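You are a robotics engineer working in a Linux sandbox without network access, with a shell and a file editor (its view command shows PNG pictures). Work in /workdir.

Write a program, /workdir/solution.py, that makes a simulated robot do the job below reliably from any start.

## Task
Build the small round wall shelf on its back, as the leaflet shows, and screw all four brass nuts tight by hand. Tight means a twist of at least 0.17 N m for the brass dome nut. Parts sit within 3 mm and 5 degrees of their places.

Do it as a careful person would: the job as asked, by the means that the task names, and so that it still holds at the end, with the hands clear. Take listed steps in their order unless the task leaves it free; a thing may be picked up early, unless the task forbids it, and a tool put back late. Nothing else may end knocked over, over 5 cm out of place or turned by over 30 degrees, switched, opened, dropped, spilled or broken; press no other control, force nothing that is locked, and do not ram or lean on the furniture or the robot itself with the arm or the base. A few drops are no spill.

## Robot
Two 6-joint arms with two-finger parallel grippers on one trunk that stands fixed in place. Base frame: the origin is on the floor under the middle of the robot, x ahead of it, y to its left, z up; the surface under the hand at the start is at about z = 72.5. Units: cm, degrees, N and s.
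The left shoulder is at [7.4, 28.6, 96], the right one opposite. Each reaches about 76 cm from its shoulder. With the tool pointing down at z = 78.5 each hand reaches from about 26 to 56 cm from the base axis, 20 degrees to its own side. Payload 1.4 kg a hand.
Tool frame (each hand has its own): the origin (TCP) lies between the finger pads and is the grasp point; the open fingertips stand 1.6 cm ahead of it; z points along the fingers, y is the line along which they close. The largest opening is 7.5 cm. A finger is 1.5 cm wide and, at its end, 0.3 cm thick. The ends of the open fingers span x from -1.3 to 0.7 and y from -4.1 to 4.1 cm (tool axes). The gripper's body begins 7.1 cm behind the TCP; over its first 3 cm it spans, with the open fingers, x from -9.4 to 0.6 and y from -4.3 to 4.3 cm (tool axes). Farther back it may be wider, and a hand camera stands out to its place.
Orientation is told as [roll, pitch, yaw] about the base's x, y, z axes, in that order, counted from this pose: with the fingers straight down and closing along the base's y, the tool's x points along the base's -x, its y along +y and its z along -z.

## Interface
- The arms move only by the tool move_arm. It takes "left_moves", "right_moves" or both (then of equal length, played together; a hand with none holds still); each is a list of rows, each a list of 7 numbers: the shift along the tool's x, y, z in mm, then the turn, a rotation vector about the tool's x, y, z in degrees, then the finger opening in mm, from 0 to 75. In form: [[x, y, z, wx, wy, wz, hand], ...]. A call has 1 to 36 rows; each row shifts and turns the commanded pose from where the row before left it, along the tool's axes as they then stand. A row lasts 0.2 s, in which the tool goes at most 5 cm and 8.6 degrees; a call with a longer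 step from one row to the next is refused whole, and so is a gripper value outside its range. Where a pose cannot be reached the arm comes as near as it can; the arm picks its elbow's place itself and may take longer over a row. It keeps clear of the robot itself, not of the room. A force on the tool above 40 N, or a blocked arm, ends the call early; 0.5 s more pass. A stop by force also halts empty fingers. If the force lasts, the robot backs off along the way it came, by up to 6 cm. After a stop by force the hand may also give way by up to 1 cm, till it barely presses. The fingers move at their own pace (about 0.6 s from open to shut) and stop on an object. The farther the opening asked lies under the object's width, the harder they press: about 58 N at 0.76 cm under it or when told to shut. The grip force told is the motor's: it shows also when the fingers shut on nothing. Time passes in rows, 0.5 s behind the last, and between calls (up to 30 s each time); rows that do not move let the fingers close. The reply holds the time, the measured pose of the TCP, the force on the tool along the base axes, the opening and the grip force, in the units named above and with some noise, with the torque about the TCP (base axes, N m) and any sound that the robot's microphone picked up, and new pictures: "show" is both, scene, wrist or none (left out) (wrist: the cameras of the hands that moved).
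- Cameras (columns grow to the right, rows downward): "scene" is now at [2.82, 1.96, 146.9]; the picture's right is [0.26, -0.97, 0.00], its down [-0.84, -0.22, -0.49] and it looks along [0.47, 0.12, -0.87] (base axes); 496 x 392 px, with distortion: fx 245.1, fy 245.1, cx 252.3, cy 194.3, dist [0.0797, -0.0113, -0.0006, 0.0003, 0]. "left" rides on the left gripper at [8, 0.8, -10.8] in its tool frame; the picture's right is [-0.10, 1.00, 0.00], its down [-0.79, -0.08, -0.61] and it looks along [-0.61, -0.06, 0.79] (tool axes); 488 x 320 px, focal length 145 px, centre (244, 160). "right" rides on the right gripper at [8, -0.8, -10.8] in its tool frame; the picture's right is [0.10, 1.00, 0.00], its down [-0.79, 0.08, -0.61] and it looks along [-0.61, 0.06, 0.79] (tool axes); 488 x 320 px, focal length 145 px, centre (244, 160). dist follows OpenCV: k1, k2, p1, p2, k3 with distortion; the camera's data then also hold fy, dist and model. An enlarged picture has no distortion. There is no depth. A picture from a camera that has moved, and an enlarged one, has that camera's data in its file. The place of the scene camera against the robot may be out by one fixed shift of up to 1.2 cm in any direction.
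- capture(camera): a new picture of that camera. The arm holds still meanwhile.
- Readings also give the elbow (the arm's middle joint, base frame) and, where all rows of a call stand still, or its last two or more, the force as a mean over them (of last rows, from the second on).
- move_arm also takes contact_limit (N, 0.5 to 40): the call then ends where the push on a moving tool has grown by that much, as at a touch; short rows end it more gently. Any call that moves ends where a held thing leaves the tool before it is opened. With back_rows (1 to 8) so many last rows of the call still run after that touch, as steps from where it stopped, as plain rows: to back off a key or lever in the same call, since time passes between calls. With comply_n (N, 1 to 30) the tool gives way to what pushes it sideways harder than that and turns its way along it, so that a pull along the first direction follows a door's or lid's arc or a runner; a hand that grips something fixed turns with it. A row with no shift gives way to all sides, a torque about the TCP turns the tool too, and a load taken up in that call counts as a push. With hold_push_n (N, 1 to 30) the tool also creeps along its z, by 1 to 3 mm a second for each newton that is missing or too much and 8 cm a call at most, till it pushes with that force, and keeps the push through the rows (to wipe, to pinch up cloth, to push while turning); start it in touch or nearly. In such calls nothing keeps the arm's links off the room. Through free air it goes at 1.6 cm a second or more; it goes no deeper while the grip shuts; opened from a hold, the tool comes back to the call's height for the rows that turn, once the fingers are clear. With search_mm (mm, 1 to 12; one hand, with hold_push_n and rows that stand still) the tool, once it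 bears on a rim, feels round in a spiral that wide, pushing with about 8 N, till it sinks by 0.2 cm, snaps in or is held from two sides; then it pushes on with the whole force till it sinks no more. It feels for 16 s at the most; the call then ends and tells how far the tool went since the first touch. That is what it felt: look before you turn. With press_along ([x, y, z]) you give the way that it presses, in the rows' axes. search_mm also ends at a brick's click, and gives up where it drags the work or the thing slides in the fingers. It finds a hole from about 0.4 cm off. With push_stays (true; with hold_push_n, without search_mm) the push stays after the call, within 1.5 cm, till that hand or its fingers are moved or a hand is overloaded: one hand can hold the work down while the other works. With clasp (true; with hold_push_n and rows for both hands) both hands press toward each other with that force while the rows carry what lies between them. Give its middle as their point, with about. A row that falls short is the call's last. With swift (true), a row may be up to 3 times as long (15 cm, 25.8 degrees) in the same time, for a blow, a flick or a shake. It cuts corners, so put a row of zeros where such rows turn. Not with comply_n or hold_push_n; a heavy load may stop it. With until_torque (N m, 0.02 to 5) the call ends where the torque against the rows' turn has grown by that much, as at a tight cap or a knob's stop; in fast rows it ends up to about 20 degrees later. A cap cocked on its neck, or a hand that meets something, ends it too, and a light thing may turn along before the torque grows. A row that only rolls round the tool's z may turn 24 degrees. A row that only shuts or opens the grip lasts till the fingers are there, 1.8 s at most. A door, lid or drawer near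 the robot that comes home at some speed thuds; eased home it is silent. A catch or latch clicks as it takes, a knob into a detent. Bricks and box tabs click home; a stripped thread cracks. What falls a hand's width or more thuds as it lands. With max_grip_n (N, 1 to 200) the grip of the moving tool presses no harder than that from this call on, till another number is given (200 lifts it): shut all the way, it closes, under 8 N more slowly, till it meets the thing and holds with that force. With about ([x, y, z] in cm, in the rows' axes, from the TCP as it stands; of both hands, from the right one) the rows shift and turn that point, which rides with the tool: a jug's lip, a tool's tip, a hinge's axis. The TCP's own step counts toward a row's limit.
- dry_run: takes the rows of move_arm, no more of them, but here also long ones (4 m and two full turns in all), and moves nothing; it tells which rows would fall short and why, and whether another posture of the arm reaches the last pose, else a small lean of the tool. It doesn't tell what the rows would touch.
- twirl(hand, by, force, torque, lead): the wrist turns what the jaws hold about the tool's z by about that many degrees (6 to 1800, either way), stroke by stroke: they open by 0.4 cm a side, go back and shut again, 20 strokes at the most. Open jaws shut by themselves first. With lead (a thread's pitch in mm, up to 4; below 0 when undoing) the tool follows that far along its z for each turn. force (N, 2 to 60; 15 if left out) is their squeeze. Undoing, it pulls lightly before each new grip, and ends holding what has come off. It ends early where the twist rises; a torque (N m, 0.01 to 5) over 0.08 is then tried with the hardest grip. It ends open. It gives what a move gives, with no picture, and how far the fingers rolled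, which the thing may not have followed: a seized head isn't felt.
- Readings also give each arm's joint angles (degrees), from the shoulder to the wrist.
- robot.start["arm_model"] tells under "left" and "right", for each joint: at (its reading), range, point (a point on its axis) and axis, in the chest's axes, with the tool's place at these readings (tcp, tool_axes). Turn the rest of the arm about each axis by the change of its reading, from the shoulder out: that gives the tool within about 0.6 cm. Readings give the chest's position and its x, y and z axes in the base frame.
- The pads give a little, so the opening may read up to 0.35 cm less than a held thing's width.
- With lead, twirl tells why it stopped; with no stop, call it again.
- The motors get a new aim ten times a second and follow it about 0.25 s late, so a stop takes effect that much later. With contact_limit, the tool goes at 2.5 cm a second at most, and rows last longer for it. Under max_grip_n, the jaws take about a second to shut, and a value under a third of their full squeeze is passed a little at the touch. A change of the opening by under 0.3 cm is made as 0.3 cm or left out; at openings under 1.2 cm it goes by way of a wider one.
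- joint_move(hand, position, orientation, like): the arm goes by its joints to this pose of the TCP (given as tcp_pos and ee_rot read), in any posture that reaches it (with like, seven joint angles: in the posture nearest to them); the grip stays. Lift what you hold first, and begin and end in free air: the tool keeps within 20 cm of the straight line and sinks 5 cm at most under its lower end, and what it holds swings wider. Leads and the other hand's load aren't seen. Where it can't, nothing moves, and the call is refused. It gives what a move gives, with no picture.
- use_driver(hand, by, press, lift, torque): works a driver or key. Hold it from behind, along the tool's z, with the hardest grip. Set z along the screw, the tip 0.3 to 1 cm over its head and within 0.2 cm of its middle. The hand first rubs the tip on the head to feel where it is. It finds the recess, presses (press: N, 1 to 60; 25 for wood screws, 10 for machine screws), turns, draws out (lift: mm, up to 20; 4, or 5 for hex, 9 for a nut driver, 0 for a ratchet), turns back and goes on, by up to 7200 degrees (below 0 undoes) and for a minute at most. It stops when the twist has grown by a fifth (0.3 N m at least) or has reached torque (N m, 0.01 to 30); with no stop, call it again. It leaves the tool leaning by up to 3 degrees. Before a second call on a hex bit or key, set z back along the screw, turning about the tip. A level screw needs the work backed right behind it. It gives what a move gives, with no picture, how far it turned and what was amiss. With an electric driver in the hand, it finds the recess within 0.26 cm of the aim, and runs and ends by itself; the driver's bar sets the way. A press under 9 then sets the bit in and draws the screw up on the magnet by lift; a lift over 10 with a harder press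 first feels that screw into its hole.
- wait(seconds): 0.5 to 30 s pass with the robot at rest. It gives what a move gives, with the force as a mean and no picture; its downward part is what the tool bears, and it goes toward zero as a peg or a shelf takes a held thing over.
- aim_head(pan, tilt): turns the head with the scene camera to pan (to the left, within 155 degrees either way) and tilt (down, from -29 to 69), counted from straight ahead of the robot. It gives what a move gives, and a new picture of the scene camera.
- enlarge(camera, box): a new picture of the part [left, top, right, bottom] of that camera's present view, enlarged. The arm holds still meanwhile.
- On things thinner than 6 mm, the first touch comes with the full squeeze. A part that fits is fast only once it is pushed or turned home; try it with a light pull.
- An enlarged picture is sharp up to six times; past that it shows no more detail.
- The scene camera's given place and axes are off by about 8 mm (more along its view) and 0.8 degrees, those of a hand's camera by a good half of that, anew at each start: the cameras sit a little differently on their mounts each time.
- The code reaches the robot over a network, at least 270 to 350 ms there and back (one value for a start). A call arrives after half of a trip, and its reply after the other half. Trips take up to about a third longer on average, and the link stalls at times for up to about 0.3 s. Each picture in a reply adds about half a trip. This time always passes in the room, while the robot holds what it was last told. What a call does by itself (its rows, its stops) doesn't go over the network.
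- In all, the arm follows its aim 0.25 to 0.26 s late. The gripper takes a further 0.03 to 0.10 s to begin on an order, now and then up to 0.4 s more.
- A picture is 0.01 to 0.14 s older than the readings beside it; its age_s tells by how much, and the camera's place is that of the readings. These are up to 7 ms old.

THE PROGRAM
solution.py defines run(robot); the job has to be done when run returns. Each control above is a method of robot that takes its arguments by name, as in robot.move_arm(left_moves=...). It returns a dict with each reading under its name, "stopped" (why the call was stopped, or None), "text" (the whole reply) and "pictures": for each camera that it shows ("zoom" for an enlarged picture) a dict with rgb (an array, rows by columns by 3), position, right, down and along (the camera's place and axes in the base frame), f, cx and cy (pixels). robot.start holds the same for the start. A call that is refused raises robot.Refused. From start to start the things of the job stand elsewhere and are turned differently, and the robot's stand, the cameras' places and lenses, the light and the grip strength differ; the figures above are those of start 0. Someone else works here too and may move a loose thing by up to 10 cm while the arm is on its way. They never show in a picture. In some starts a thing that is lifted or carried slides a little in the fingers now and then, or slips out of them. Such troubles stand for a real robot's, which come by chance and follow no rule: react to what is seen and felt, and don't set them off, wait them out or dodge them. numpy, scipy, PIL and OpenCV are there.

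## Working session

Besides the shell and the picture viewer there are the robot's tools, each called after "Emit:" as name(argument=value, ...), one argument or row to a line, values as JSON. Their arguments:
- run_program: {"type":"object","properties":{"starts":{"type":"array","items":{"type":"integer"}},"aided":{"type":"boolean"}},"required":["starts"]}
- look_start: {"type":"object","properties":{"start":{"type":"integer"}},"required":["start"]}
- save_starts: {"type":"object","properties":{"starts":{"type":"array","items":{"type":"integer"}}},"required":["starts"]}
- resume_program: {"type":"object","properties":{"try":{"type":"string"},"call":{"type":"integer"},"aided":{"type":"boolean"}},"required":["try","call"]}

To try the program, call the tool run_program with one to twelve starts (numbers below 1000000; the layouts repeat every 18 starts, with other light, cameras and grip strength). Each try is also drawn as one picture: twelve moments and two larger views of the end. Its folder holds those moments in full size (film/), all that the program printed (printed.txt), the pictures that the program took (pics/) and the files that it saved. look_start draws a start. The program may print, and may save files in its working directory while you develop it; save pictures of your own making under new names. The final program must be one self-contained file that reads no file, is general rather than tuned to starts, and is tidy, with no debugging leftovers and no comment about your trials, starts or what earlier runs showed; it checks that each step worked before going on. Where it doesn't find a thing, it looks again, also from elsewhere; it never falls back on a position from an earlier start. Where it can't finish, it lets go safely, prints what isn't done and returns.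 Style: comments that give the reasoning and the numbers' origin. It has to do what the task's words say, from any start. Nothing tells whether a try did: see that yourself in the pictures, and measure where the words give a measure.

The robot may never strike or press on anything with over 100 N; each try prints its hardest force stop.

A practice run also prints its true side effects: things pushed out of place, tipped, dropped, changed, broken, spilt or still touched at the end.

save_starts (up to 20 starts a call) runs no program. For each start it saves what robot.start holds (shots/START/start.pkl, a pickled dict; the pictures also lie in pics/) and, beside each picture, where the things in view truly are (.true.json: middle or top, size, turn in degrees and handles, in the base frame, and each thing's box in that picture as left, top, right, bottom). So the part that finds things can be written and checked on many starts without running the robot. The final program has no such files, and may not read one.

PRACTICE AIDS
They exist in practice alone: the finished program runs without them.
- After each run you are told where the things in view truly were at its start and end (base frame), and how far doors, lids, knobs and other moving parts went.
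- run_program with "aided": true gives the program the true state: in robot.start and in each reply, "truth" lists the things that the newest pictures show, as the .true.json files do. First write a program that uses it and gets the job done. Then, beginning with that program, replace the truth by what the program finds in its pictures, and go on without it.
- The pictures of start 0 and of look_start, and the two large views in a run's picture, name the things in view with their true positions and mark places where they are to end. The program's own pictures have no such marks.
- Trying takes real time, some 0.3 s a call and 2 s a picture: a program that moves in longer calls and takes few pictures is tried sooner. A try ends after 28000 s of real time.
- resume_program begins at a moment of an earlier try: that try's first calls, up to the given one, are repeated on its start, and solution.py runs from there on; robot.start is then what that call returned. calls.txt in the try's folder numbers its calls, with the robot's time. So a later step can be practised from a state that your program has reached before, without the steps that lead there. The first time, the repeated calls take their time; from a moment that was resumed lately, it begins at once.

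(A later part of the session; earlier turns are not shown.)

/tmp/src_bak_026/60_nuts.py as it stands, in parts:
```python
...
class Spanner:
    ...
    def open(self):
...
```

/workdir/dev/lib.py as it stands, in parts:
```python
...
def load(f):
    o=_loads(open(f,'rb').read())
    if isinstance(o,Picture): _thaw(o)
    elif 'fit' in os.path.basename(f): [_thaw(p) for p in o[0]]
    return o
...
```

View /workdir/dev/m2.png

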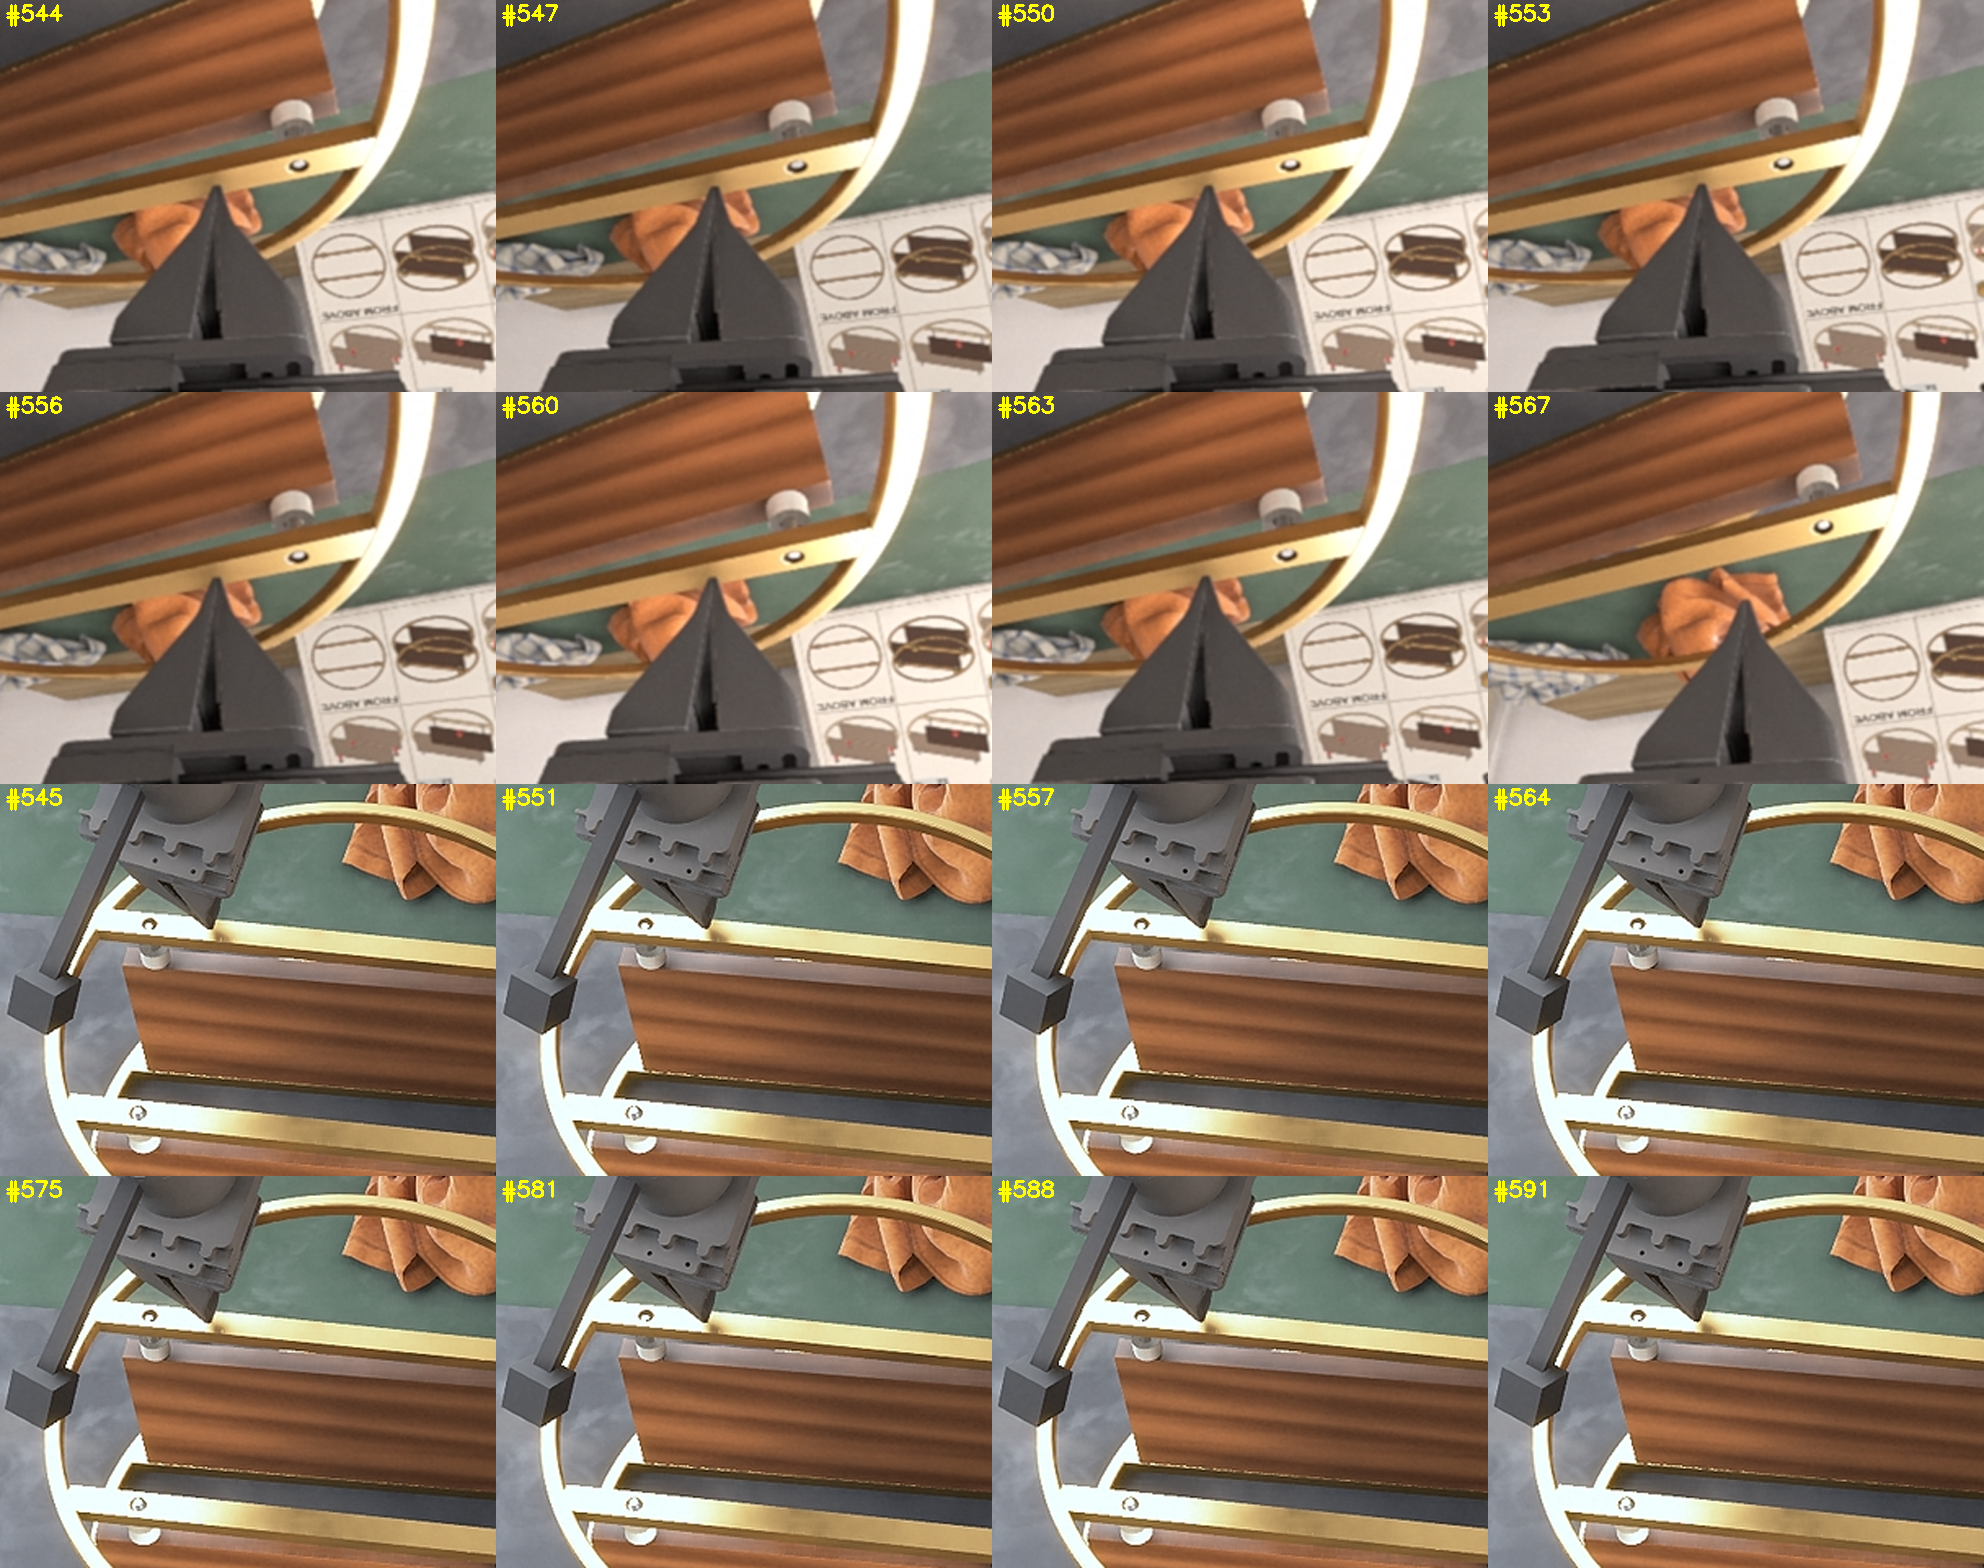

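```bash
cd /workdir; python3 - <<'E'
import glob,json,numpy as np
np.set_printoptions(precision=2,suppress=True)
for n in (536,540,544,547,550,553,556,560,563,567,571,574,577,590,594,2464):
    d=json.load(open(glob.glob(f'runs/039_start132/pics/{n:03d}_*.json')[0])); print(n,np.array(d['position']),np.array(d['along']))
E
ls runs/036_start125 | head -20; grep -l "PRESS" runs/*/*.txt | head -20; cat dev/harness.py | head -80; cat dev/s3.py; cat dev/s1.py; sed -n '/    def solve/,/    def may_reach/p' src/30_arm.py | head -70
```

```text
536 [45.8  16.39 97.68] [-0.11 -0.62 -0.78]
540 [44.97 20.61 97.24] [ 0.85 -0.32 -0.42]
544 [44.28 20.54 95.14] [ 0.85 -0.3  -0.43]
547 [44.3  20.57 95.15] [ 0.85 -0.3  -0.43]
550 [44.32 20.55 95.14] [ 0.85 -0.3  -0.43]
553 [44.31 20.49 95.12] [ 0.85 -0.3  -0.43]
556 [44.33 20.53 95.12] [ 0.85 -0.3  -0.43]
560 [44.33 20.51 95.1 ] [ 0.85 -0.3  -0.43]
563 [44.32 20.51 95.06] [ 0.85 -0.3  -0.43]
567 [44.17 20.59 98.03] [ 0.85 -0.3  -0.44]
571 [44.23 20.55 95.29] [ 0.85 -0.29 -0.44]
574 [44.14 20.61 95.1 ] [ 0.85 -0.3  -0.43]
577 [44.18 20.59 95.17] [ 0.85 -0.29 -0.44]
590 [44.23 20.61 95.13] [ 0.85 -0.29 -0.43]
594 [44.36 20.57 97.54] [ 0.85 -0.29 -0.44]
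2464 [44.84 20.25 94.15] [ 0.88 -0.3  -0.36]
calls.log
calls.txt
ck0017.pkl
ck0021.pkl
ck0026.pkl
ck0087.pkl
ck0150.pkl
ck0204.pkl
ck0566.pkl
ck0616.pkl
ck0690.pkl
ck0757.pkl
ck1001.pkl
ck1197.pkl
ck1397.pkl
ck1577.pkl
ck1634.pkl
film
film.png
fit0006_001.jpg
runs/032_start74/notes.txt
runs/032_start75/notes.txt
runs/032_start76/notes.txt
runs/032_start78/notes.txt
runs/032_start80/notes.txt
runs/032_start83/notes.txt
runs/032_start84/notes.txt
runs/032_start85/notes.txt
runs/032_start87/notes.txt
runs/032_start88/notes.txt
runs/033_start100/notes.txt
runs/033_start101/notes.txt
runs/033_start106/notes.txt
runs/033_start90/notes.txt
runs/033_start95/notes.txt
runs/033_start99/notes.txt
runs/036_start125/notes.txt
runs/036_start127/notes.txt
runs/036_start95/notes.txt


# ======== DEV HARNESS
import pickle as _pk, time as _time, io as _io, os as _os, traceback as _tb, base64 as _b64, zlib as _zl
np.set_printoptions(precision=2, suppress=True, linewidth=200)
class _P(_pk.Pickler):
    def persistent_id(s, o):
        if isinstance(o, _Robot): return 'robot'
        if isinstance(o, type) and globals().get(o.__name__) is o and o.__module__ == Frame.__module__: return 'class:' + o.__name__
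    def reducer_override(s, o):
        if type(o).__module__ == Frame.__module__ and not isinstance(o, type) and hasattr(o, '__dict__') and not callable(o):
            d = dict(o.__dict__)
            if isinstance(o, Picture): d['image'] = cv2.imencode('.png', o.image.astype(np.uint8))[1]
            return object.__new__, (type(o),), d
        return NotImplemented
class _U(_pk.Unpickler):
    robot = None
    def persistent_load(s, k): return s.robot if k == 'robot' else globals()[k[6:]]
def _dumps(o):
    b = _io.BytesIO(); _P(b, 4).dump(o); return b.getvalue()
def _loads(b, robot=None):
    u = _U(_io.BytesIO(b)); u.robot = robot; return u.load()
def _thaw(p):
    if p.image.ndim < 3: p.image = cv2.imdecode(p.image, 1).astype(np.float32)
    return p
def _overlay(pictures, bodies, others, before=None):
    ims = []
    for p in pictures:
        im = cv2.resize(p.image.astype(np.uint8)[..., ::-1], None, fx=2, fy=2, interpolation=cv2.INTER_CUBIC)
        for o in outlines([p], bodies, others):
            _, px, n = o.place(); off, st = p.nearest_edges(px, n, 2)
            for u, d, s in zip(px, off, st):
                cv2.circle(im, (int(round((u[0] * 2 + .5) * 4)), int(round((u[1] * 2 + .5) * 4))), 4, (0, 255, 0) if abs(d) < 1 and s > 3.5 else (0, 0, 255), -1, cv2.LINE_AA, 2)
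        ims.append(np.pad(im, ((0, 784 - im.shape[0]), (0, 0), (0, 0))))
    return np.hstack(ims)
class _Robot:
    def __init__(s, r, calls=0):
        s.r = r; s.start = r.start; s.Refused = r.Refused; s.calls = calls; s.t = r.start.get('t', 0); s.truth = r.start.get('truth'); s.log = open('calls.log', 'a'); s.last = r.start
    def __getattr__(s, k):
        f = getattr(s.r, k)
        def g(**a):
            if _time.time() - _T0 > _CAP: raise RuntimeError('dev time cap')
            s.calls += 1; r = f(**a); s.t = r.get('t', s.t)
            if 't' in r: s.last = r
            if r.get('truth'): s.truth = r['truth']
            s.log.write('#%d %s %s\n%s\n' % (s.calls, k, {x: (len(v) if 'moves' in x else v) for x, v in a.items()}, r['text'])); s.log.flush()
            return r
        return g
_T0 = _time.time(); _R = None; _nfit = [0]; _fit = fit; _SAVE = True
def note(*a):
    with open('notes.txt', 'a') as f: print('[%d %.0fs %.0f]' % (_R.calls, _R.t, _time.time() - _T0) if _R else '', *a, file=f)
def fit(pictures, bodies, free, others=(), coarse=True, glare=0.0):
    if not _SAVE: return _fit(pictures, bodies, free, others, coarse, glare)
    _nfit[0] += 1; name = 'fit%04d_%03d' % (_R.calls if _R else 0, _nfit[0])
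    open(name + '.pkl', 'wb').write(_dumps((pictures, bodies, free, list(others), coarse)))
    before = [f.local for f in free]; t = _time.process_time()
    r = _fit(pictures, bodies, free, others, coarse, glare)
    note(name, '%.1fs' % (_time.process_time() - t), ' '.join('%.2f/%d' % r[b] for b in bodies if r[b][1]), '|', *[twist_between(b, f.local) / [1, 1, 1, DEG, DEG, DEG] for b, f in zip(before, free)][:3])
    cv2.imwrite(name + '.jpg', _overlay(pictures, bodies, others), [1, 85])
    return r
_photo = Cell.photo
def _photo2(self, *a, **k):
    p = _photo(self, *a, **k); open('pic%04d.pkl' % _R.calls, 'wb').write(_dumps(p)); return p
Cell.photo = _photo2
def dlog(a, path, way, cmd, free):
    if _R: _pk.dump((a.side, path[0], path[-1], way, cmd, a.q, a.load_torque(a.q), a.load, free, path[max(0, len(path) - 5)]), open('follow.pkl', 'ab'))
def checkpoint(job, name):
    open('ck%04d.pkl' % _R.calls, 'wb').write(_dumps((job, _R.calls))); note('CHECKPOINT', name)
def truth(word):
    t = _R.truth or []
    return [(x['centre'], x['yaw'], x['tilt']) for x in (t['things'] if isinstance(t, dict) else t) if word in x['name']]
def nut_truth(sp):
    p = sp.nut_at(0)[:3, 3]; t = sorted(truth('nut'), key=lambda x: np.linalg.norm(np.array(x[0]) - p)) if _R else []
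    return 'TRUE yaw %s z %s tilt %s hoop %s' % (t[0][1], t[0][0][2], t[0][2], [x[1] for x in truth('hoop')]) if t else ''
_CK = None; _run = run; _CAP = 9000
def run(robot):
    global _R
    _R = _Robot(robot); job = None
    if _CK:
        def dist(c): return sum(abs(a.q - np.array(robot.start[a.side + '_joint angles'])[a.JOINTS]).sum() for a in c[0].arms)
def upgrade(j):
    for a in j.arms: a.stopped = ''
    if not hasattr(j, 'nuts'): j.nuts = {r: s.nut for r, s in getattr(j, 'spanners', {}).items()}
    if not hasattr(j, 'unchecked'): j.unchecked = []
    if not hasattr(j, 'rods'): j.rods = dict(zip(RODS, j.things[1:5]))
    j.mishaps = Trouble, ValueError, getattr(j.robot, 'Refused', Trouble)
def dev_run(robot, j):
    if j is None: return _run(robot)
    j.stop = 8
    left = j.build()
    j.clear_hands(); print('LEFT', left)
def upgrade(j):
    for a in j.arms: a.stopped = ''
    if not hasattr(j, 'nuts'): j.nuts = {r: s.nut for r, s in getattr(j, 'spanners', {}).items()}
    if not hasattr(j, 'unchecked'): j.unchecked = []
    if not hasattr(j, 'rods'): j.rods = dict(zip(RODS, j.things[1:5]))
    j.mishaps = Trouble, ValueError, getattr(j.robot, 'Refused', Trouble)
def dev_run(robot, j):
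    if j is None: return _run(robot)
    left = j.build()
    j.clear_hands(); print('LEFT', left)
    def solve(self, T, seed=None):
        """The readings that put the tool at T, or None if it cannot get there with some room to spare."""
        if not self.may_reach(T):
            return None
        if seed is None:
            to_goal = apply(T, WRIST) - self.pivots[0]
            seed = np.array([np.arctan2(to_goal[1], to_goal[0]) / DEG * self.axes[0, 2], 30, 75, 55, 90, 0])
        low, high = self.limits[:, 0] + 3, self.limits[:, 1] - 3
        low[2] = ELBOW_STRAIGHT + 12
        q, scale = np.clip(seed, low, high), np.array([1, 1, 1, 20, 20, 20])
        for count in range(21):
            if count % 4 == 0:
                offset = self.error_terms(q) @ self.error
            miss = twist_between(twisted(self.chain(q)[0], offset), T) * scale
            if np.linalg.norm(miss) < 0.01 and count % 4 == 0:
                return q if self.guard_room(q) > GUARD_ROOM else None
            J = self.jacobian(q) * scale[:, None]
            step = np.linalg.solve(J.T @ J + 2e-5 * np.eye(6), J.T @ miss)
            q = np.clip(q + step / max(1, abs(step).max() / 20), low, high)
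        return None

    # ---- readings

    def read_pose(self, reply):
        R = Rotation.from_euler("xyz", reply[self.side + "_ee_rot"], degrees=True).as_matrix()
        return pose(reply[self.side + "_tcp_pos"], R @ FINGERS_DOWN)

    def read(self, reply):
        # The angles come in tenths of a degree; the pose, in tenths of a millimetre, sharpens them.
        q = np.array(reply[self.side + "_joint angles"])[self.JOINTS]
        scale = 1 / np.array([0.012, 0.012, 0.012, 0.04 * DEG, 0.04 * DEG, 0.04 * DEG])
        miss = twist_between(self.chain(q)[0], self.read_pose(reply))
        q = q + np.linalg.lstsq(np.r_[self.jacobian(q) * scale[:, None], np.eye(6) / 0.04],
                                np.r_[miss * scale, np.zeros(6)], rcond=None)[0]
        # What was learnt about this one posture fades as the joints move on.
        moved = np.linalg.norm(q - self.q)
        keep = np.ones(len(self.error))
        keep[:6] = np.exp(-moved / 30 - 0.04 * min(moved / 0.1, 1))
        self.error = self.error * keep
        self.error_cov = self.error_cov * np.outer(keep, keep) + np.diag(1 - keep ** 2)
        self.q, self.width = q, reply[self.side + "_width"]
        self.moment = np.array(reply[self.side + "_moment"])  #D
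        self.update_tool()

    def update_tool(self):
        terms = self.error_terms(self.q)
        self.tool.local = self.predict(self.q)
        self.tool.cov = terms @ self.error_cov @ terms.T

    def doubt(self, factor):
        self.error_cov = self.error_cov * factor

    def learn(self):
        """Takes a fit of the tool's frame into the error model (a Kalman update)."""
        terms = self.error_terms(self.q)
        expected = terms @ self.error_cov @ terms.T
        gain = self.error_cov @ terms.T @ np.linalg.inv(expected)
        self.error = self.error + gain @ (twist_between(self.chain(self.q)[0], self.tool.local) - terms @ self.error)
        self.error_cov = sound(self.error_cov - gain @ (expected - self.tool.cov) @ gain.T)

    def bearing(self, point):
        """The direction from the shoulder to a point, in degrees, and how far it is on the level."""
        x, y, _ = point - self.pivots[0]
        return np.arctan2(y, x) / DEG, np.hypot(x, y)

    def strain(self, poses):
        """A cost for working at these poses, from how near the joints come to their ends."""
        q, cost = None, 0
        for T in poses:
            q = self.solve(T, q)
```

```bash
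cd /workdir; cat src/70_run.py; sed -n '/    def play/,/    def follow/p' src/30_arm.py; sed -n '/    def settle/,/    def lift/p' src/30_arm.py | head -60
```

```text
# ---------------------------------------------------------------- the job

ATTEMPTS = 6    # for each step; after a failed one the hands are cleared and everything is looked for again


class Job(Fitter):

    def __init__(self, robot):
        super().__init__(robot)
        self.mishaps = Trouble, robot.Refused, ValueError   # the last comes from a fit to a useless picture
        self.done = 0  #D
        self.tried = set()      # the rods to which a spacer has been carried
        self.nuts = {}          # the nut that has been carried to each rod
        self.unchecked = []     # the rods whose nuts are to be tried again

    def prepare(self):
        """Parks the arms, finds how their cameras sit, and finds the big parts."""
        for arm in self.arms:
            arm.follow(arm.ramp(arm.q, PARKED, 4.0))
            arm.jump(PARKED)
            if not any(self.calibrate_camera(arm) for _ in range(3)):
                raise Trouble(f"the {arm.side} camera does not show its fingers")
        for pan in HEAD_PANS:
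            try:
                return self.survey(pan)
            except self.mishaps as trouble:
                print(f"the first look round: {trouble}")
        raise Trouble("the parts were not found")

    def start_nut(self, rod):
        """Fetches a nut and gets its thread to take; returns the hand on it."""
        arm, stances = self.stances_at_rod("nut", rod, NUT_SEAT)
        lean = self.fetch_for(arm, "nut", stances)
        self.nuts[rod], attempts = arm.held, iter(range(14))
        while True:     # till the attempts run out, which raises Trouble
            spanner = Spanner(self, arm, arm.held, rod, THREAD_START, lean, stances[lean][2])
            seat = self.round_seat(arm, rod, THREAD_START, spanner.first, lean)
            self.bring_over(arm, seat)
            self.start_on_rods(arm, shifted(seat, self.rod_offset(arm, rod)), "nut", attempts)
            if spanner.start_thread():
                return spanner

    def return_to(self, rod):
        """A hand above the nut that is on a rod."""
        nut = self.nuts[rod]
        arm, stances = self.stances_at_rod("nut", rod, NUT_SEAT)
        lean = min(stances, key=lambda lean: stances[lean][0])
        spanner = Spanner(self, arm, nut, rod, max(NUT_SEAT, nut.local[2, 3]), lean, stances[lean][2])
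        spanner.come_over()
        return spanner

    def fit_nut(self, rod):
        if rod in self.nuts:    # an attempt that was broken off may have left one there
            self.things = [thing for thing in self.things if thing is not self.nuts[rod]]
            self.nuts[rod] = self.shows_at("nut", rod, np.linspace(NUT_SEAT, THREAD_START, 3))
        spanner = self.start_nut(rod) if self.nuts.get(rod) is None else self.return_to(rod)
        spanner.screw_down()
        self.note_turned(rod)

    def note_turned(self, rod):
        """Turning one nut may let the stack under the others settle, so they are to be tried again."""
        self.unchecked = [other for other in reversed(self.nuts) if other != rod]

    def check_nuts(self):
        """Goes round the nuts till each has stood the full twist since any of them last gave."""
        for _ in range(3 * len(RODS)):
            rod = self.unchecked[0]
            spanner = self.return_to(rod)
            if not spanner.tighten():
                spanner.screw_down()
            note('CHECKED', rod, spanner.turned)  #D
            self.unchecked.remove(rod)
            if spanner.turned > SLACK:
                self.note_turned(rod)
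            if not self.unchecked:
                return
        raise Trouble("they keep giving")

    def steps(self):
        """The leaflet's steps. Far rods come first, as the hand leans over the near ones."""
        names = {rod: f"{('far', 'near')[rod[0]]} {'left' if rod[1] > 0 else 'right'}" for rod in RODS}
        rods = sorted(RODS, key=lambda rod: rod[1])
        return [*((f"the check of the {arm.side} arm", self.calibrate_arm, arm) for arm in self.arms),
                ("the long plank", self.fit_plank, 0), ("the short plank", self.fit_plank, 1),
                *((f"the {names[rod]} spacer", self.fit_spacer, rod) for rod in rods),
                ("the front hoop", self.fit_front_hoop),
                *((f"the {names[rod]} nut", self.fit_nut, rod) for rod in rods),
                ("the last check of the nuts", self.check_nuts)]

    def clear_hands(self):
        """Empties the hands and parks them."""
        for arm in self.arms:
            if arm.held is not None:
                self.put_back(arm)
            if arm.opening == 0:
                arm.let_go(max(4.0, arm.width + 1.5))
            self.park(arm)

    def put_back(self, arm):
        """Sets a held part down where it was taken from; a big one that is on the rods stays there."""
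        part, (place, posture) = arm.held, arm.taken_from
        if part in self.seats and self.on_rods(part, self.seats[part]):
            return arm.let_go(4.0)
        try:
            self.travel(arm, arm.rise(posture, arm.lowest(posture) + 4.5)[-1])
            self.look(arm, [self.photo(arm, outline_points(part), 4)], [part])
            # A big part may have slid in the fingers; of a round one, the pictures lose the turn.
            home = place @ inverse(part.local) if part in self.seats else arm.predict(posture)
            arm.settle(shifted(home, 4 * Z), (0.2, 0.2, 0.5, 1, 1, 1), part.local[:3, 3])
            arm.follow(arm.line(home, 0.7), free=False)
        except Dropped:
            pass
        arm.let_go(max(4.0, arm.width + 1.5))

    def attempt(self, name, action, *arguments):
        """Does a step, beginning anew where it goes wrong; returns whether it was done."""
        for attempt in range(ATTEMPTS):
            self.enough = SEEN - 0.03 * attempt     # glare that hid some edges will hide them again
            try:
                if attempt:
                    self.clear_hands()
                    self.find_again()
                action(*arguments)
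                return True
            except self.mishaps as trouble:
                print(f"{name}: {trouble}")
                note('TROUBLE', name, repr(trouble), _tb.format_exc() if isinstance(trouble, ValueError) else '')  #D
        return False

    def build(self):
        """Does the steps in their order; returns the names of those left undone."""
        steps = self.steps()
        steps = steps[self.done:getattr(self, 'stop', 99)]  #D
        while steps and self.attempt(*steps[0]):
            self.done += 1; checkpoint(self, steps[0][0])  #D
            steps.pop(0)
        return [name for name, *_ in steps]


def run(robot):
    job = Job(robot)
    try:
        job.prepare()
    except job.mishaps as trouble:
        print(f"Nothing is built: {trouble}")
        return
    checkpoint(job, 'survey')  #D
    left = job.build()
    if not job.attempt("clearing the hands", job.clear_hands):
        left.append("clearing the hands")
    print("Not done: " + ", ".join(left) if left else "The shelf is built and its four nuts are tight.")
    def play(self, commands, **options):
        """Sends joint commands as rows, one each or more for a long step; returns whether all of them ran."""
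        rows, T, stride = [], self.chain(self.command)[0], 3 if options.get("swift") else 1
        for command in commands:
            command = np.clip(command, self.limits[:, 0] + 0.3, self.limits[:, 1] - 0.3)
            step = twist_between(T, self.chain(command)[0])
            length = max(np.linalg.norm(step[:3]) / ROW_SHIFT, np.linalg.norm(step[3:]) / DEG / ROW_TURN)
            count = 1 + int(1.02 * length / stride)
            for between in np.linspace(self.command, command, count + 1)[1:]:
                following = self.chain(between)[0]
                local = inverse(T) @ following
                rows.append(np.r_[local[:3, 3] * 10, turn_vector(local[:3, :3]) / DEG, self.opening * 10].tolist())
                T = following
            self.command = command
        for first in range(0, len(rows), 36):
            reply = self.robot.move_arm(**{self.side + "_moves": rows[first:first + 36]}, **options)
            self.read(reply)
            self.stopped = reply["stopped"] or ""
            done = not self.stopped and "out of reach" not in reply["text"]
            if not done:
                note('STOPPED', reply["stopped"], [l for l in reply["text"].splitlines() if 'reach' in l], self.q)  #D
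                # The robot now commands about the pose that it reads.
                self.command, self.adrift = self.q, True
            if self.held is not None and self.width < self.held_width / 2:
                self.held.attach(None, spread(0.1, 1))
                self.load = self.held = None
                raise Dropped("a part slipped out of the fingers")
            if not done:
                return False
        return True

    def jump(self, q):
        """Goes to a posture through free air. The goal is absolute, so the command is known afterwards."""
        T = self.chain(q)[0]
        angles = Rotation.from_matrix(T[:3, :3] @ FINGERS_DOWN).as_euler("xyz", degrees=True)
        reply = self.robot.joint_move(hand=self.side, position=T[:3, 3].tolist(), orientation=angles.tolist(),
                                      like=np.insert(q, 2, 0).tolist())
        self.command, self.bias, self.adrift = q, np.zeros(6), False
        self.read(reply)

    def follow(self, path, free=True, push=0.0, wiggle=False, **options):
    def settle(self, T, tolerance, at=np.zeros(3), gap=None, tries=7):
        """Steers by the readings till the tool is at T within a tolerance (three shifts, three turns).

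        The wrist moves finely and the big joints in jumps, so as few of those as will do are used.
        """
        scale = 1 / (np.array(tolerance) * [1, 1, 1, DEG, DEG, DEG])
        for attempt in range(tries + 1):
            miss, J = self.miss(T, at, gap)
            miss, J = miss * scale, J * scale[:, None]
            note('   settle', miss / scale / [1, 1, 1, DEG, DEG, DEG])  #D
            if abs(miss).max() < 1 or attempt == tries:
                return abs(miss).max()
            for joints in ([3, 4, 5], [2, 3, 4, 5], [0, 2, 3, 4, 5], range(6)):
                step, part = np.zeros(6), J[:, joints]
                step[joints] = np.linalg.solve(part.T @ part + 0.02 * np.eye(len(joints)), part.T @ miss)
                if abs(miss - J @ step).max() < 0.75:
                    break
            before = self.q  #D
            if abs(step).max() > 1.3:
                self.follow(self.ramp(self.q, self.q + step / max(1, abs(step).max() / 12)))
            else:
                self.pulse(step)
            note('      step', step, 'got', self.q - before)  #D

    def grip(self, part, width, weight, middle):
        """Shuts the fingers on a part that is so wide; returns whether they found it."""
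        self.set_opening(0, 5)
        note('width', self.width)  #D
        if abs(self.width - width) > PAD_GIVE:
            return False
        self.taken_from = part.T, self.q
        part.attach(self.tool, spread([0.15, 0.15, 0.15], [1, 1, 1]))
        self.held, self.held_width, self.load = part, self.width, (weight, apply(part.local, middle))
        return True

    def let_go(self, opening):
        """Takes the strain off the joints, so that the hand does not spring away, and opens."""
        if self.held is not None:
            self.held.attach(None, spread(0.1, 1))
        self.load = self.held = None
        if abs(self.command - self.resting(self.q)).max() > 0.8:
            self.play([self.resting(self.q)] * 2)
        self.set_opening(opening)

    def lift(self, height, speed=1.5):
```

```bash
cd /workdir; for f in runs/03[236]_start*/notes.txt; do n=$(grep -c "PRESSED" $f); [ $n -gt 0 ] && { echo "== $f"; grep -E "PRESS|CHECKPOINT the front" $f | cut -c1-150; }; done | head -150; sed -n 125,150p src/10_geometry.py; grep -n "def gripper_solids" -A28 src/*.py; grep -n "STIFFNESS\|WIGGLE =" src/30_arm.py | head
```

```text
== runs/032_start74/notes.txt
[542 883s 1518] PRESS left [5.   1.89 0.82] [ 0.52 -0.25 -0.82]
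[549 897s 1539] PRESSED 3 [1.4  1.5  1.54 1.63] tip [-0.13  0.06  0.17]
[550 902s 1543] PRESS left [ 5.   -3.44  0.82] [ 0.61 -0.35 -0.71]
[557 915s 1565] PRESSED 3 [1.7  1.64 1.67 1.62] tip [ 0.41 -0.31  0.16]
[558 920s 1576] CHECKPOINT the front hoop
== runs/032_start75/notes.txt
[465 810s 1332] PRESS left [-7.   -0.4   0.82] [ 0.24 -0.24 -0.94]
[472 825s 1370] PRESSED 3 [1.68 1.65 1.68 1.65] tip [-0.11  0.04  0.17]
[473 836s 1380] CHECKPOINT the front hoop
== runs/032_start76/notes.txt
[397 670s 1168] PRESS left [-7.    6.2   0.82] [ 0.29 -0.18 -0.94]
[404 684s 1188] PRESSED 3 [1.55 0.88 1.65 1.08] tip [-0.25  0.1   0.16]
[405 689s 1195] PRESS left [5.   8.   0.82] [ 0.32 -0.11 -0.94]
[412 702s 1215] PRESSED 3 [1.73 1.68 1.68 1.64] tip [-0.11  0.13  0.12]
[413 706s 1227] CHECKPOINT the front hoop
== runs/032_start78/notes.txt
[441 745s 1277] PRESS left [5.   8.   0.82] [ 0.41 -0.09 -0.91]
[448 759s 1305] PRESSED 3 [1.73 1.76 1.74 1.76] tip [-0.24  0.11  0.19]
[449 764s 1316] CHECKPOINT the front hoop
== runs/032_start80/notes.txt
[462 756s 1271] PRESS left [-7.    6.2   0.82] [ 0.28 -0.2  -0.94]
[469 770s 1295] PRESSED 3 [1.47 0.64 1.47 0.77] tip [-0.25  0.08  0.16]
[470 775s 1304] PRESS left [5.   8.   0.82] [ 0.31 -0.14 -0.94]
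[477 788s 1327] PRESSED 3 [1.71 1.35 1.39 1.09] tip [-0.17  0.06  0.17]
[478 793s 1336] PRESS left [-7.    6.2   0.82] [ 0.28 -0.2  -0.94]
[485 806s 1359] PRESSED 3 [1.68 1.72 1.63 1.66] tip [ 0.01 -0.05  0.47]
[486 811s 1362] CHECKPOINT the front hoop
== runs/032_start83/notes.txt
[461 808s 1472] PRESS left [-7.   -1.13  0.82] [ 0.2  -0.28 -0.94]
[471 826s 1505] PRESSED 3 [1.74 1.73 1.74 1.73] tip [0.17 0.08 0.19]
[472 838s 1516] CHECKPOINT the front hoop
== runs/032_start84/notes.txt
[453 750s 1201] PRESS left [5.   8.   0.82] [ 0.41 -0.1  -0.91]
[461 766s 1220] PRESSED 3 [0.93 0.71 0.96 0.78] tip [-0.27  0.08  0.16]
[462 770s 1224] PRESS left [5.   7.08 0.82] [ 0.41 -0.11 -0.91]
[469 782s 1242] PRESSED 3 [1.7  0.84 1.61 0.88] tip [-0.18 -0.04  0.16]
[472 786s 1259] PRESSED 6 [1.7  1.68 1.26 1.25] tip [-0.15 -0.05  0.16]
[473 791s 1272] PRESS left [-7.    0.31  0.82] [ 0.3  -0.16 -0.94]
[480 804s 1295] PRESSED 3 [1.66 1.64 1.57 1.55] tip [-0.1   0.15  0.15]
[483 809s 1323] PRESSED 6 [1.66 1.63 1.7  1.68] tip [-0.1   0.16  0.15]
[484 814s 1342] CHECKPOINT the front hoop
== runs/032_start85/notes.txt
[410 695s 1236] PRESS left [-7.    0.07  0.82] [ 0.26 -0.22 -0.94]
[417 715s 1277] PRESSED 3 [1.56 1.49 1.51 1.45] tip [-0.07  0.08  0.17]
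[420 726s 1302] PRESSED 6 [1.71 1.64 1.7  1.64] tip [-0.03  0.05  0.16]
[421 737s 1366] CHECKPOINT the front hoop
== runs/032_start87/notes.txt
[465 768s 1321] PRESS left [-7.   -6.2   0.82] [ 0.2  -0.28 -0.94]
[472 781s 1344] PRESSED 3 [0.71 0.64 0.63 0.57] tip [0.   0.1  0.16]
[473 785s 1353] PRESS left [-7.    1.43  0.82] [ 0.23 -0.25 -0.94]
[480 797s 1384] PRESSED 3 [1.66 1.63 1.68 1.65] tip [-0.36  0.37  0.18]
[481 808s 1391] CHECKPOINT the front hoop
== runs/032_start88/notes.txt
[482 840s 1554] PRESS left [-7.    6.2   0.82] [ 0.32 -0.13 -0.94]
[489 855s 1578] PRESSED 3 [1.74 1.7  1.73 1.7 ] tip [-0.48  0.21  0.2 ]
[490 861s 1581] CHECKPOINT the front hoop
== runs/033_start100/notes.txt
[425 783s 1536] PRESS left [-7.    6.2   0.82] [ 0.28 -0.2  -0.94]
[433 799s 1559] PRESSED 3 [1.6  0.89 1.47 0.87] tip [-0.19  0.12  0.17]
[436 804s 1578] PRESSED 6 [1.7  1.7  1.67 1.67] tip [-0.32  0.22  0.17]
[437 809s 1581] CHECKPOINT the front hoop
== runs/033_start101/notes.txt
[516 852s 1703] PRESS left [-7.    1.36  0.82] [ 0.21 -0.27 -0.94]
[524 867s 1728] PRESSED 3 [0.78 0.93 1.12 1.26] tip [0.09 0.22 0.18]
[525 872s 1735] PRESS right [ 5.   -5.07  0.82] [ 0.28  0.19 -0.94]
[534 894s 1767] PRESSED 3 [1.73 1.77 1.71 1.74] tip [-0.15 -0.22  0.12]
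[535 899s 1770] CHECKPOINT the front hoop
== runs/033_start106/notes.txt
[457 780s 1531] PRESS left [ 5.   -2.24  0.82] [ 0.3  -0.16 -0.94]
[464 794s 1553] PRESSED 3 [0.8  0.92 0.76 0.85] tip [-0.33  0.21  0.15]
[467 798s 1576] PRESSED 6 [0.8  0.92 0.75 0.84] tip [-0.33  0.2   0.15]
[470 803s 1600] PRESSED 9 [1.69 1.68 0.89 0.87] tip [-0.31  0.22  0.17]
[471 807s 1609] PRESS left [-7.    0.33  0.82] [ 0.28 -0.19 -0.94]
[478 820s 1630] PRESSED 3 [1.7  1.64 1.63 1.58] tip [-0.21  0.2   0.17]
[479 825s 1636] PRESS left [-7.    1.3   0.82] [ 0.29 -0.18 -0.94]
[487 838s 1662] PRESSED 3 [1.7  1.71 1.7  1.7 ] tip [-0.32  0.18  0.17]
[488 843s 1670] CHECKPOINT the front hoop
== runs/033_start90/notes.txt
[595 930s 1837] PRESS left [5.   0.36 0.82] [ 0.31 -0.14 -0.94]
[603 944s 1857] PRESSED 3 [1.4  0.81 1.08 0.58] tip [-0.12  0.06  0.16]
[606 948s 1872] PRESSED 6 [1.65 0.8  1.18 0.46] tip [-0.12  0.05  0.17]
[609 953s 1891] PRESSED 9 [1.66 0.79 1.19 0.46] tip [-0.11  0.05  0.17]
[612 958s 1911] PRESSED 12 [1.67 0.79 1.2  0.46] tip [-0.1   0.04  0.16]
[615 963s 1933] PRESSED 16 [1.67 0.77 1.2  0.44] tip [-0.08  0.05  0.16]
[618 968s 1956] PRESSED 20 [1.68 0.79 1.2  0.46] tip [-0.08  0.04  0.16]
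[621 974s 1978] PRESSED 25 [1.68 0.78 1.21 0.46] tip [-0.06  0.05  0.16]
[622 978s 1991] PRESS left [-7.    6.2   0.82] [ 0.31 -0.14 -0.94]
[629 991s 2013] PRESSED 3 [1.49 1.6  1.58 1.67] tip [-0.3   0.15  0.18]
[630 996s 2018] PRESS left [ 5.   -3.5   0.82] [ 0.3  -0.16 -0.94]
[637 1008s 2041] PRESSED 3 [1.7  1.72 1.72 1.74] tip [-0.02  0.09  0.15]
[638 1013s 2054] CHECKPOINT the front hoop
== runs/033_start95/notes.txt
[455 781s 1418] PRESS left [-7.    6.2   0.82] [ 0.3  -0.17 -0.94]
[462 795s 1446] PRESSED 3 [1.63 0.92 1.5  0.91] tip [-0.24  0.15  0.18]
[463 800s 1452] PRESS left [-7.    6.2   0.82] [ 0.3  -0.17 -0.94]
[470 811s 1477] PRESSED 3 [1.72 1.75 1.72 1.74] tip [-0.37  0.23  0.17]
[471 816s 1481] CHECKPOINT the front hoop
== runs/033_start99/notes.txt
[477 823s 1582] PRESS left [5.   8.   0.82] [ 0.32 -0.12 -0.94]
[485 838s 1603] PRESSED 3 [1.73 1.74 1.75 1.76] tip [-0.31  0.21  0.43]
[486 843s 1607] CHECKPOINT the front hoop
== runs/036_start125/notes.txt
[741 1175s 1918] PRESS left [-7.    6.2   0.82] [ 0.31 -0.13 -0.94]
[748 1188s 1941] PRESSED 3 [1.6  1.04 1.38 0.9 ] tip [-0.24  0.15  0.18]
[749 1193s 1948] PRESS left [-7.    6.2   0.82] [ 0.31 -0.13 -0.94]
[756 1206s 1970] PRESSED 3 [1.67 1.7  1.65 1.68] tip [-0.34  0.19  0.17]
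[757 1211s 1973] CHECKPOINT the front hoop
== runs/036_start127/notes.txt
[429 714s 848] PRESS left [ 5.   -0.02  0.82] [ 0.56 -0.11 -0.82]
[436 728s 862] PRESSED 3 [1.26 1.23 1.63 1.6 ] tip [-0.12 -0.06  0.17]
[439 732s 872] PRESSED 6 [1.7  1.69 1.64 1.63] tip [ 0.07 -0.12  0.17]
[440 737s 879] CHECKPOINT the front hoop
== runs/036_start95/notes.txt
[524 804s 1027] PRESS left [-7.    6.2   0.82] [ 0.3  -0.17 -0.94]
[531 818s 1043] PRESSED 3 [0.96 0.87 0.89 0.81] tip [-0.13 -0.05  0.17]
[532 823s 1050] PRESS left [-7.    1.97  0.82] [ 0.28 -0.2  -0.94]
[539 840s 1080] PRESSED 3 [1.71 1.79 1.73 1.79] tip [-0.6   0.31  0.16]
[540 852s 1086] CHECKPOINT the front hoop
# Sizes as measured in pictures from many sides. A part's origin is the middle of its underside.

RING_OUTER, RING_INNER, HOOP_THICK = 15.44, 14.59, 0.82
BAR_X, BAR_HALF = (5.0, -7.0), 0.76             # the long bar and the short bar
ROD_Y, ROD_RADIUS, ROD_TOP = (11.2, 9.4), 0.29, 13.6
HOLE_RADIUS = 0.375
PLANK_HALF, PLANK_THICK, PLANK_HIGH = (13.1, 11.9), 1.39, 10.0
SPACER_RADIUS, SPACER_HIGH, SPACER_BORE = 0.805, 1.0, 0.355
NUT_RADIUS, NUT_SIDE, NUT_HIGH = 1.24, 1.24, 1.7
BOARD_HALF, BOARD_THICK = (17.0, 47.0), 0.9
BOARD_OFFSET = 4.0                              # from the back hoop's middle to the board's, toward the front hoop
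FRONT_HOOP_REST = 1.77                          # height of the blocks under the front hoop
# The blocks on the board, as (x, y, half length, half width, height): they hold the planks and bear the front hoop.
BLOCKS = ([(x, y + gap, 1.2, 0.5, 2.18) for x in (-6, 6) for y in (-25, -31.5) for gap in (-1.3, 1.3)]
          + [(x, y, 1.15, 1.15, FRONT_HOOP_REST) for x in BAR_X for y in (24, 36)])
# Edges are rounded, so parts touch up to 1 mm outside their outlines. These are the heights, as
# pictures give them, at which a part rests on its seat and at which it meets a rod's tip.
PLANK_SEAT, SPACER_SEAT, FRONT_SEAT, NUT_SEAT = np.cumsum([0.97, PLANK_HIGH, SPACER_HIGH, HOOP_THICK])
ROD_TIP = ROD_TOP + 0.1
PLANK_WEIGHT, HOOP_WEIGHT = (1.7, 1.55), 1.7    # N, from how far the wrist sags under each
TABLE_Z = 72.5                                  # from the robot's description
RODS = [(bar, side) for bar in (0, 1) for side in (-1, 1)]


def rod_foot(rod):
    bar, side = rod
src/10_geometry.py:304:def gripper_solids(width):
src/10_geometry.py-305-    """The fingers, the gripper's body and its motor, a little oversize, in the tool's frame."""
src/10_geometry.py-306-    solids = [box_solid([-9.6, -6.6, -11.5], [0.9, 6.6, -6.0]), box_solid([-8, -3.6, -22], [-0.8, 3.6, -11])]
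src/10_geometry.py-307-    for side in (-1, 1):
src/10_geometry.py-308-        for z_low, z_high, thick, flare in ((-1.0, 1.85, 0.95, 0.18), (-7.0, -1.0, 0.95, 0.43)):
src/10_geometry.py-309-            A = np.array([X, Z, -Z, -side * Y, [0, side, flare], [-1, 0, 0.62]])
src/10_geometry.py-310-            solids.append((A, np.array([0.72, z_high, -z_low, 0.06 - width / 2,
src/10_geometry.py-311-                                        width / 2 + thick - flare, 2.05])))
src/10_geometry.py-312-    return solids
src/10_geometry.py-313-
src/10_geometry.py-314-
src/10_geometry.py-315-TIP_POINTS = 16     # so many of the gripper's points belong to the fingers' ends, and come first
src/10_geometry.py-316-
src/10_geometry.py-317-
src/10_geometry.py-318-def gripper_points(width, camera):
src/10_geometry.py-319-    """Points over the outside of the fingers, the gripper and its camera, in the tool's frame."""
src/10_geometry.py-320-    tip = [[0.6, 0.3, 1.65], [-0.45, 0.3, 1.65], [0.6, 0, 1.65], [-0.45, 0, 1.65], [0.6, 0.55, 0.3],
src/10_geometry.py-321-           [-1.7, 0.55, 0.4], [0.6, 0.8, -1], [-2.6, 0.8, -1]]
src/10_geometry.py-322-    root = [[0.6, 1.5, -2.7], [-3.7, 1.5, -2.8], [0.6, 2.2, -4.3], [-3, 2.2, -4.3], [-6, 2.2, -4.3],
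src/10_geometry.py-323-            [0.6, 2.2, -6], [-4, 2.2, -6], [-8.5, 2.2, -6]]
src/10_geometry.py-324-    fingers = [(np.array(part) + Y * width / 2) * [1, side, 1] for part in (tip, root) for side in (-1, 1)]
src/10_geometry.py-325-    body = [[x, y, z] for x in (-9.4, -7, -4.4, -2, 0.6) for y in np.linspace(-5, 5, 9) for z in (-7.1, -9, -11)]
src/10_geometry.py-326-    motor = [[-4.4 + 3.6 * np.cos(a), 3.6 * np.sin(a), z] for a in np.arange(8) * np.pi / 4 for z in (-14, -19, -24)]
src/10_geometry.py-327-    cube = [apply(camera, [x, y, z]) for x in (-1.4, 0, 1.4) for y in (-1.4, 0, 1.4) for z in (-2.6, -1.2, 0.2)]
src/10_geometry.py-328-    bracket = np.linspace([0, 0, -16], apply(camera, -1.2 * Z), 5)
src/10_geometry.py-329-    return np.concatenate([*fingers, body, motor, cube, bracket])
src/10_geometry.py-330-
src/10_geometry.py-331-
src/10_geometry.py-332-def clearance(points, solids):
7:STIFFNESS = np.array([80, 80, 80, 5.2, 5.2, 5.2]) * DEG     # N m a degree
20:WIGGLE = [3 * np.array([0, 0, 0, np.cos(a), np.sin(a), np.sin(3 * a) / 2]) for a in np.arange(7) * 6 * np.pi / 7]
219:        return q + self.bias + self.load_torque(q) / STIFFNESS
270:        lead = -push * self.jacobian(self.q)[2] / DEG / 100 / STIFFNESS * [1, 1, 1, 0, 0, 0]
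```

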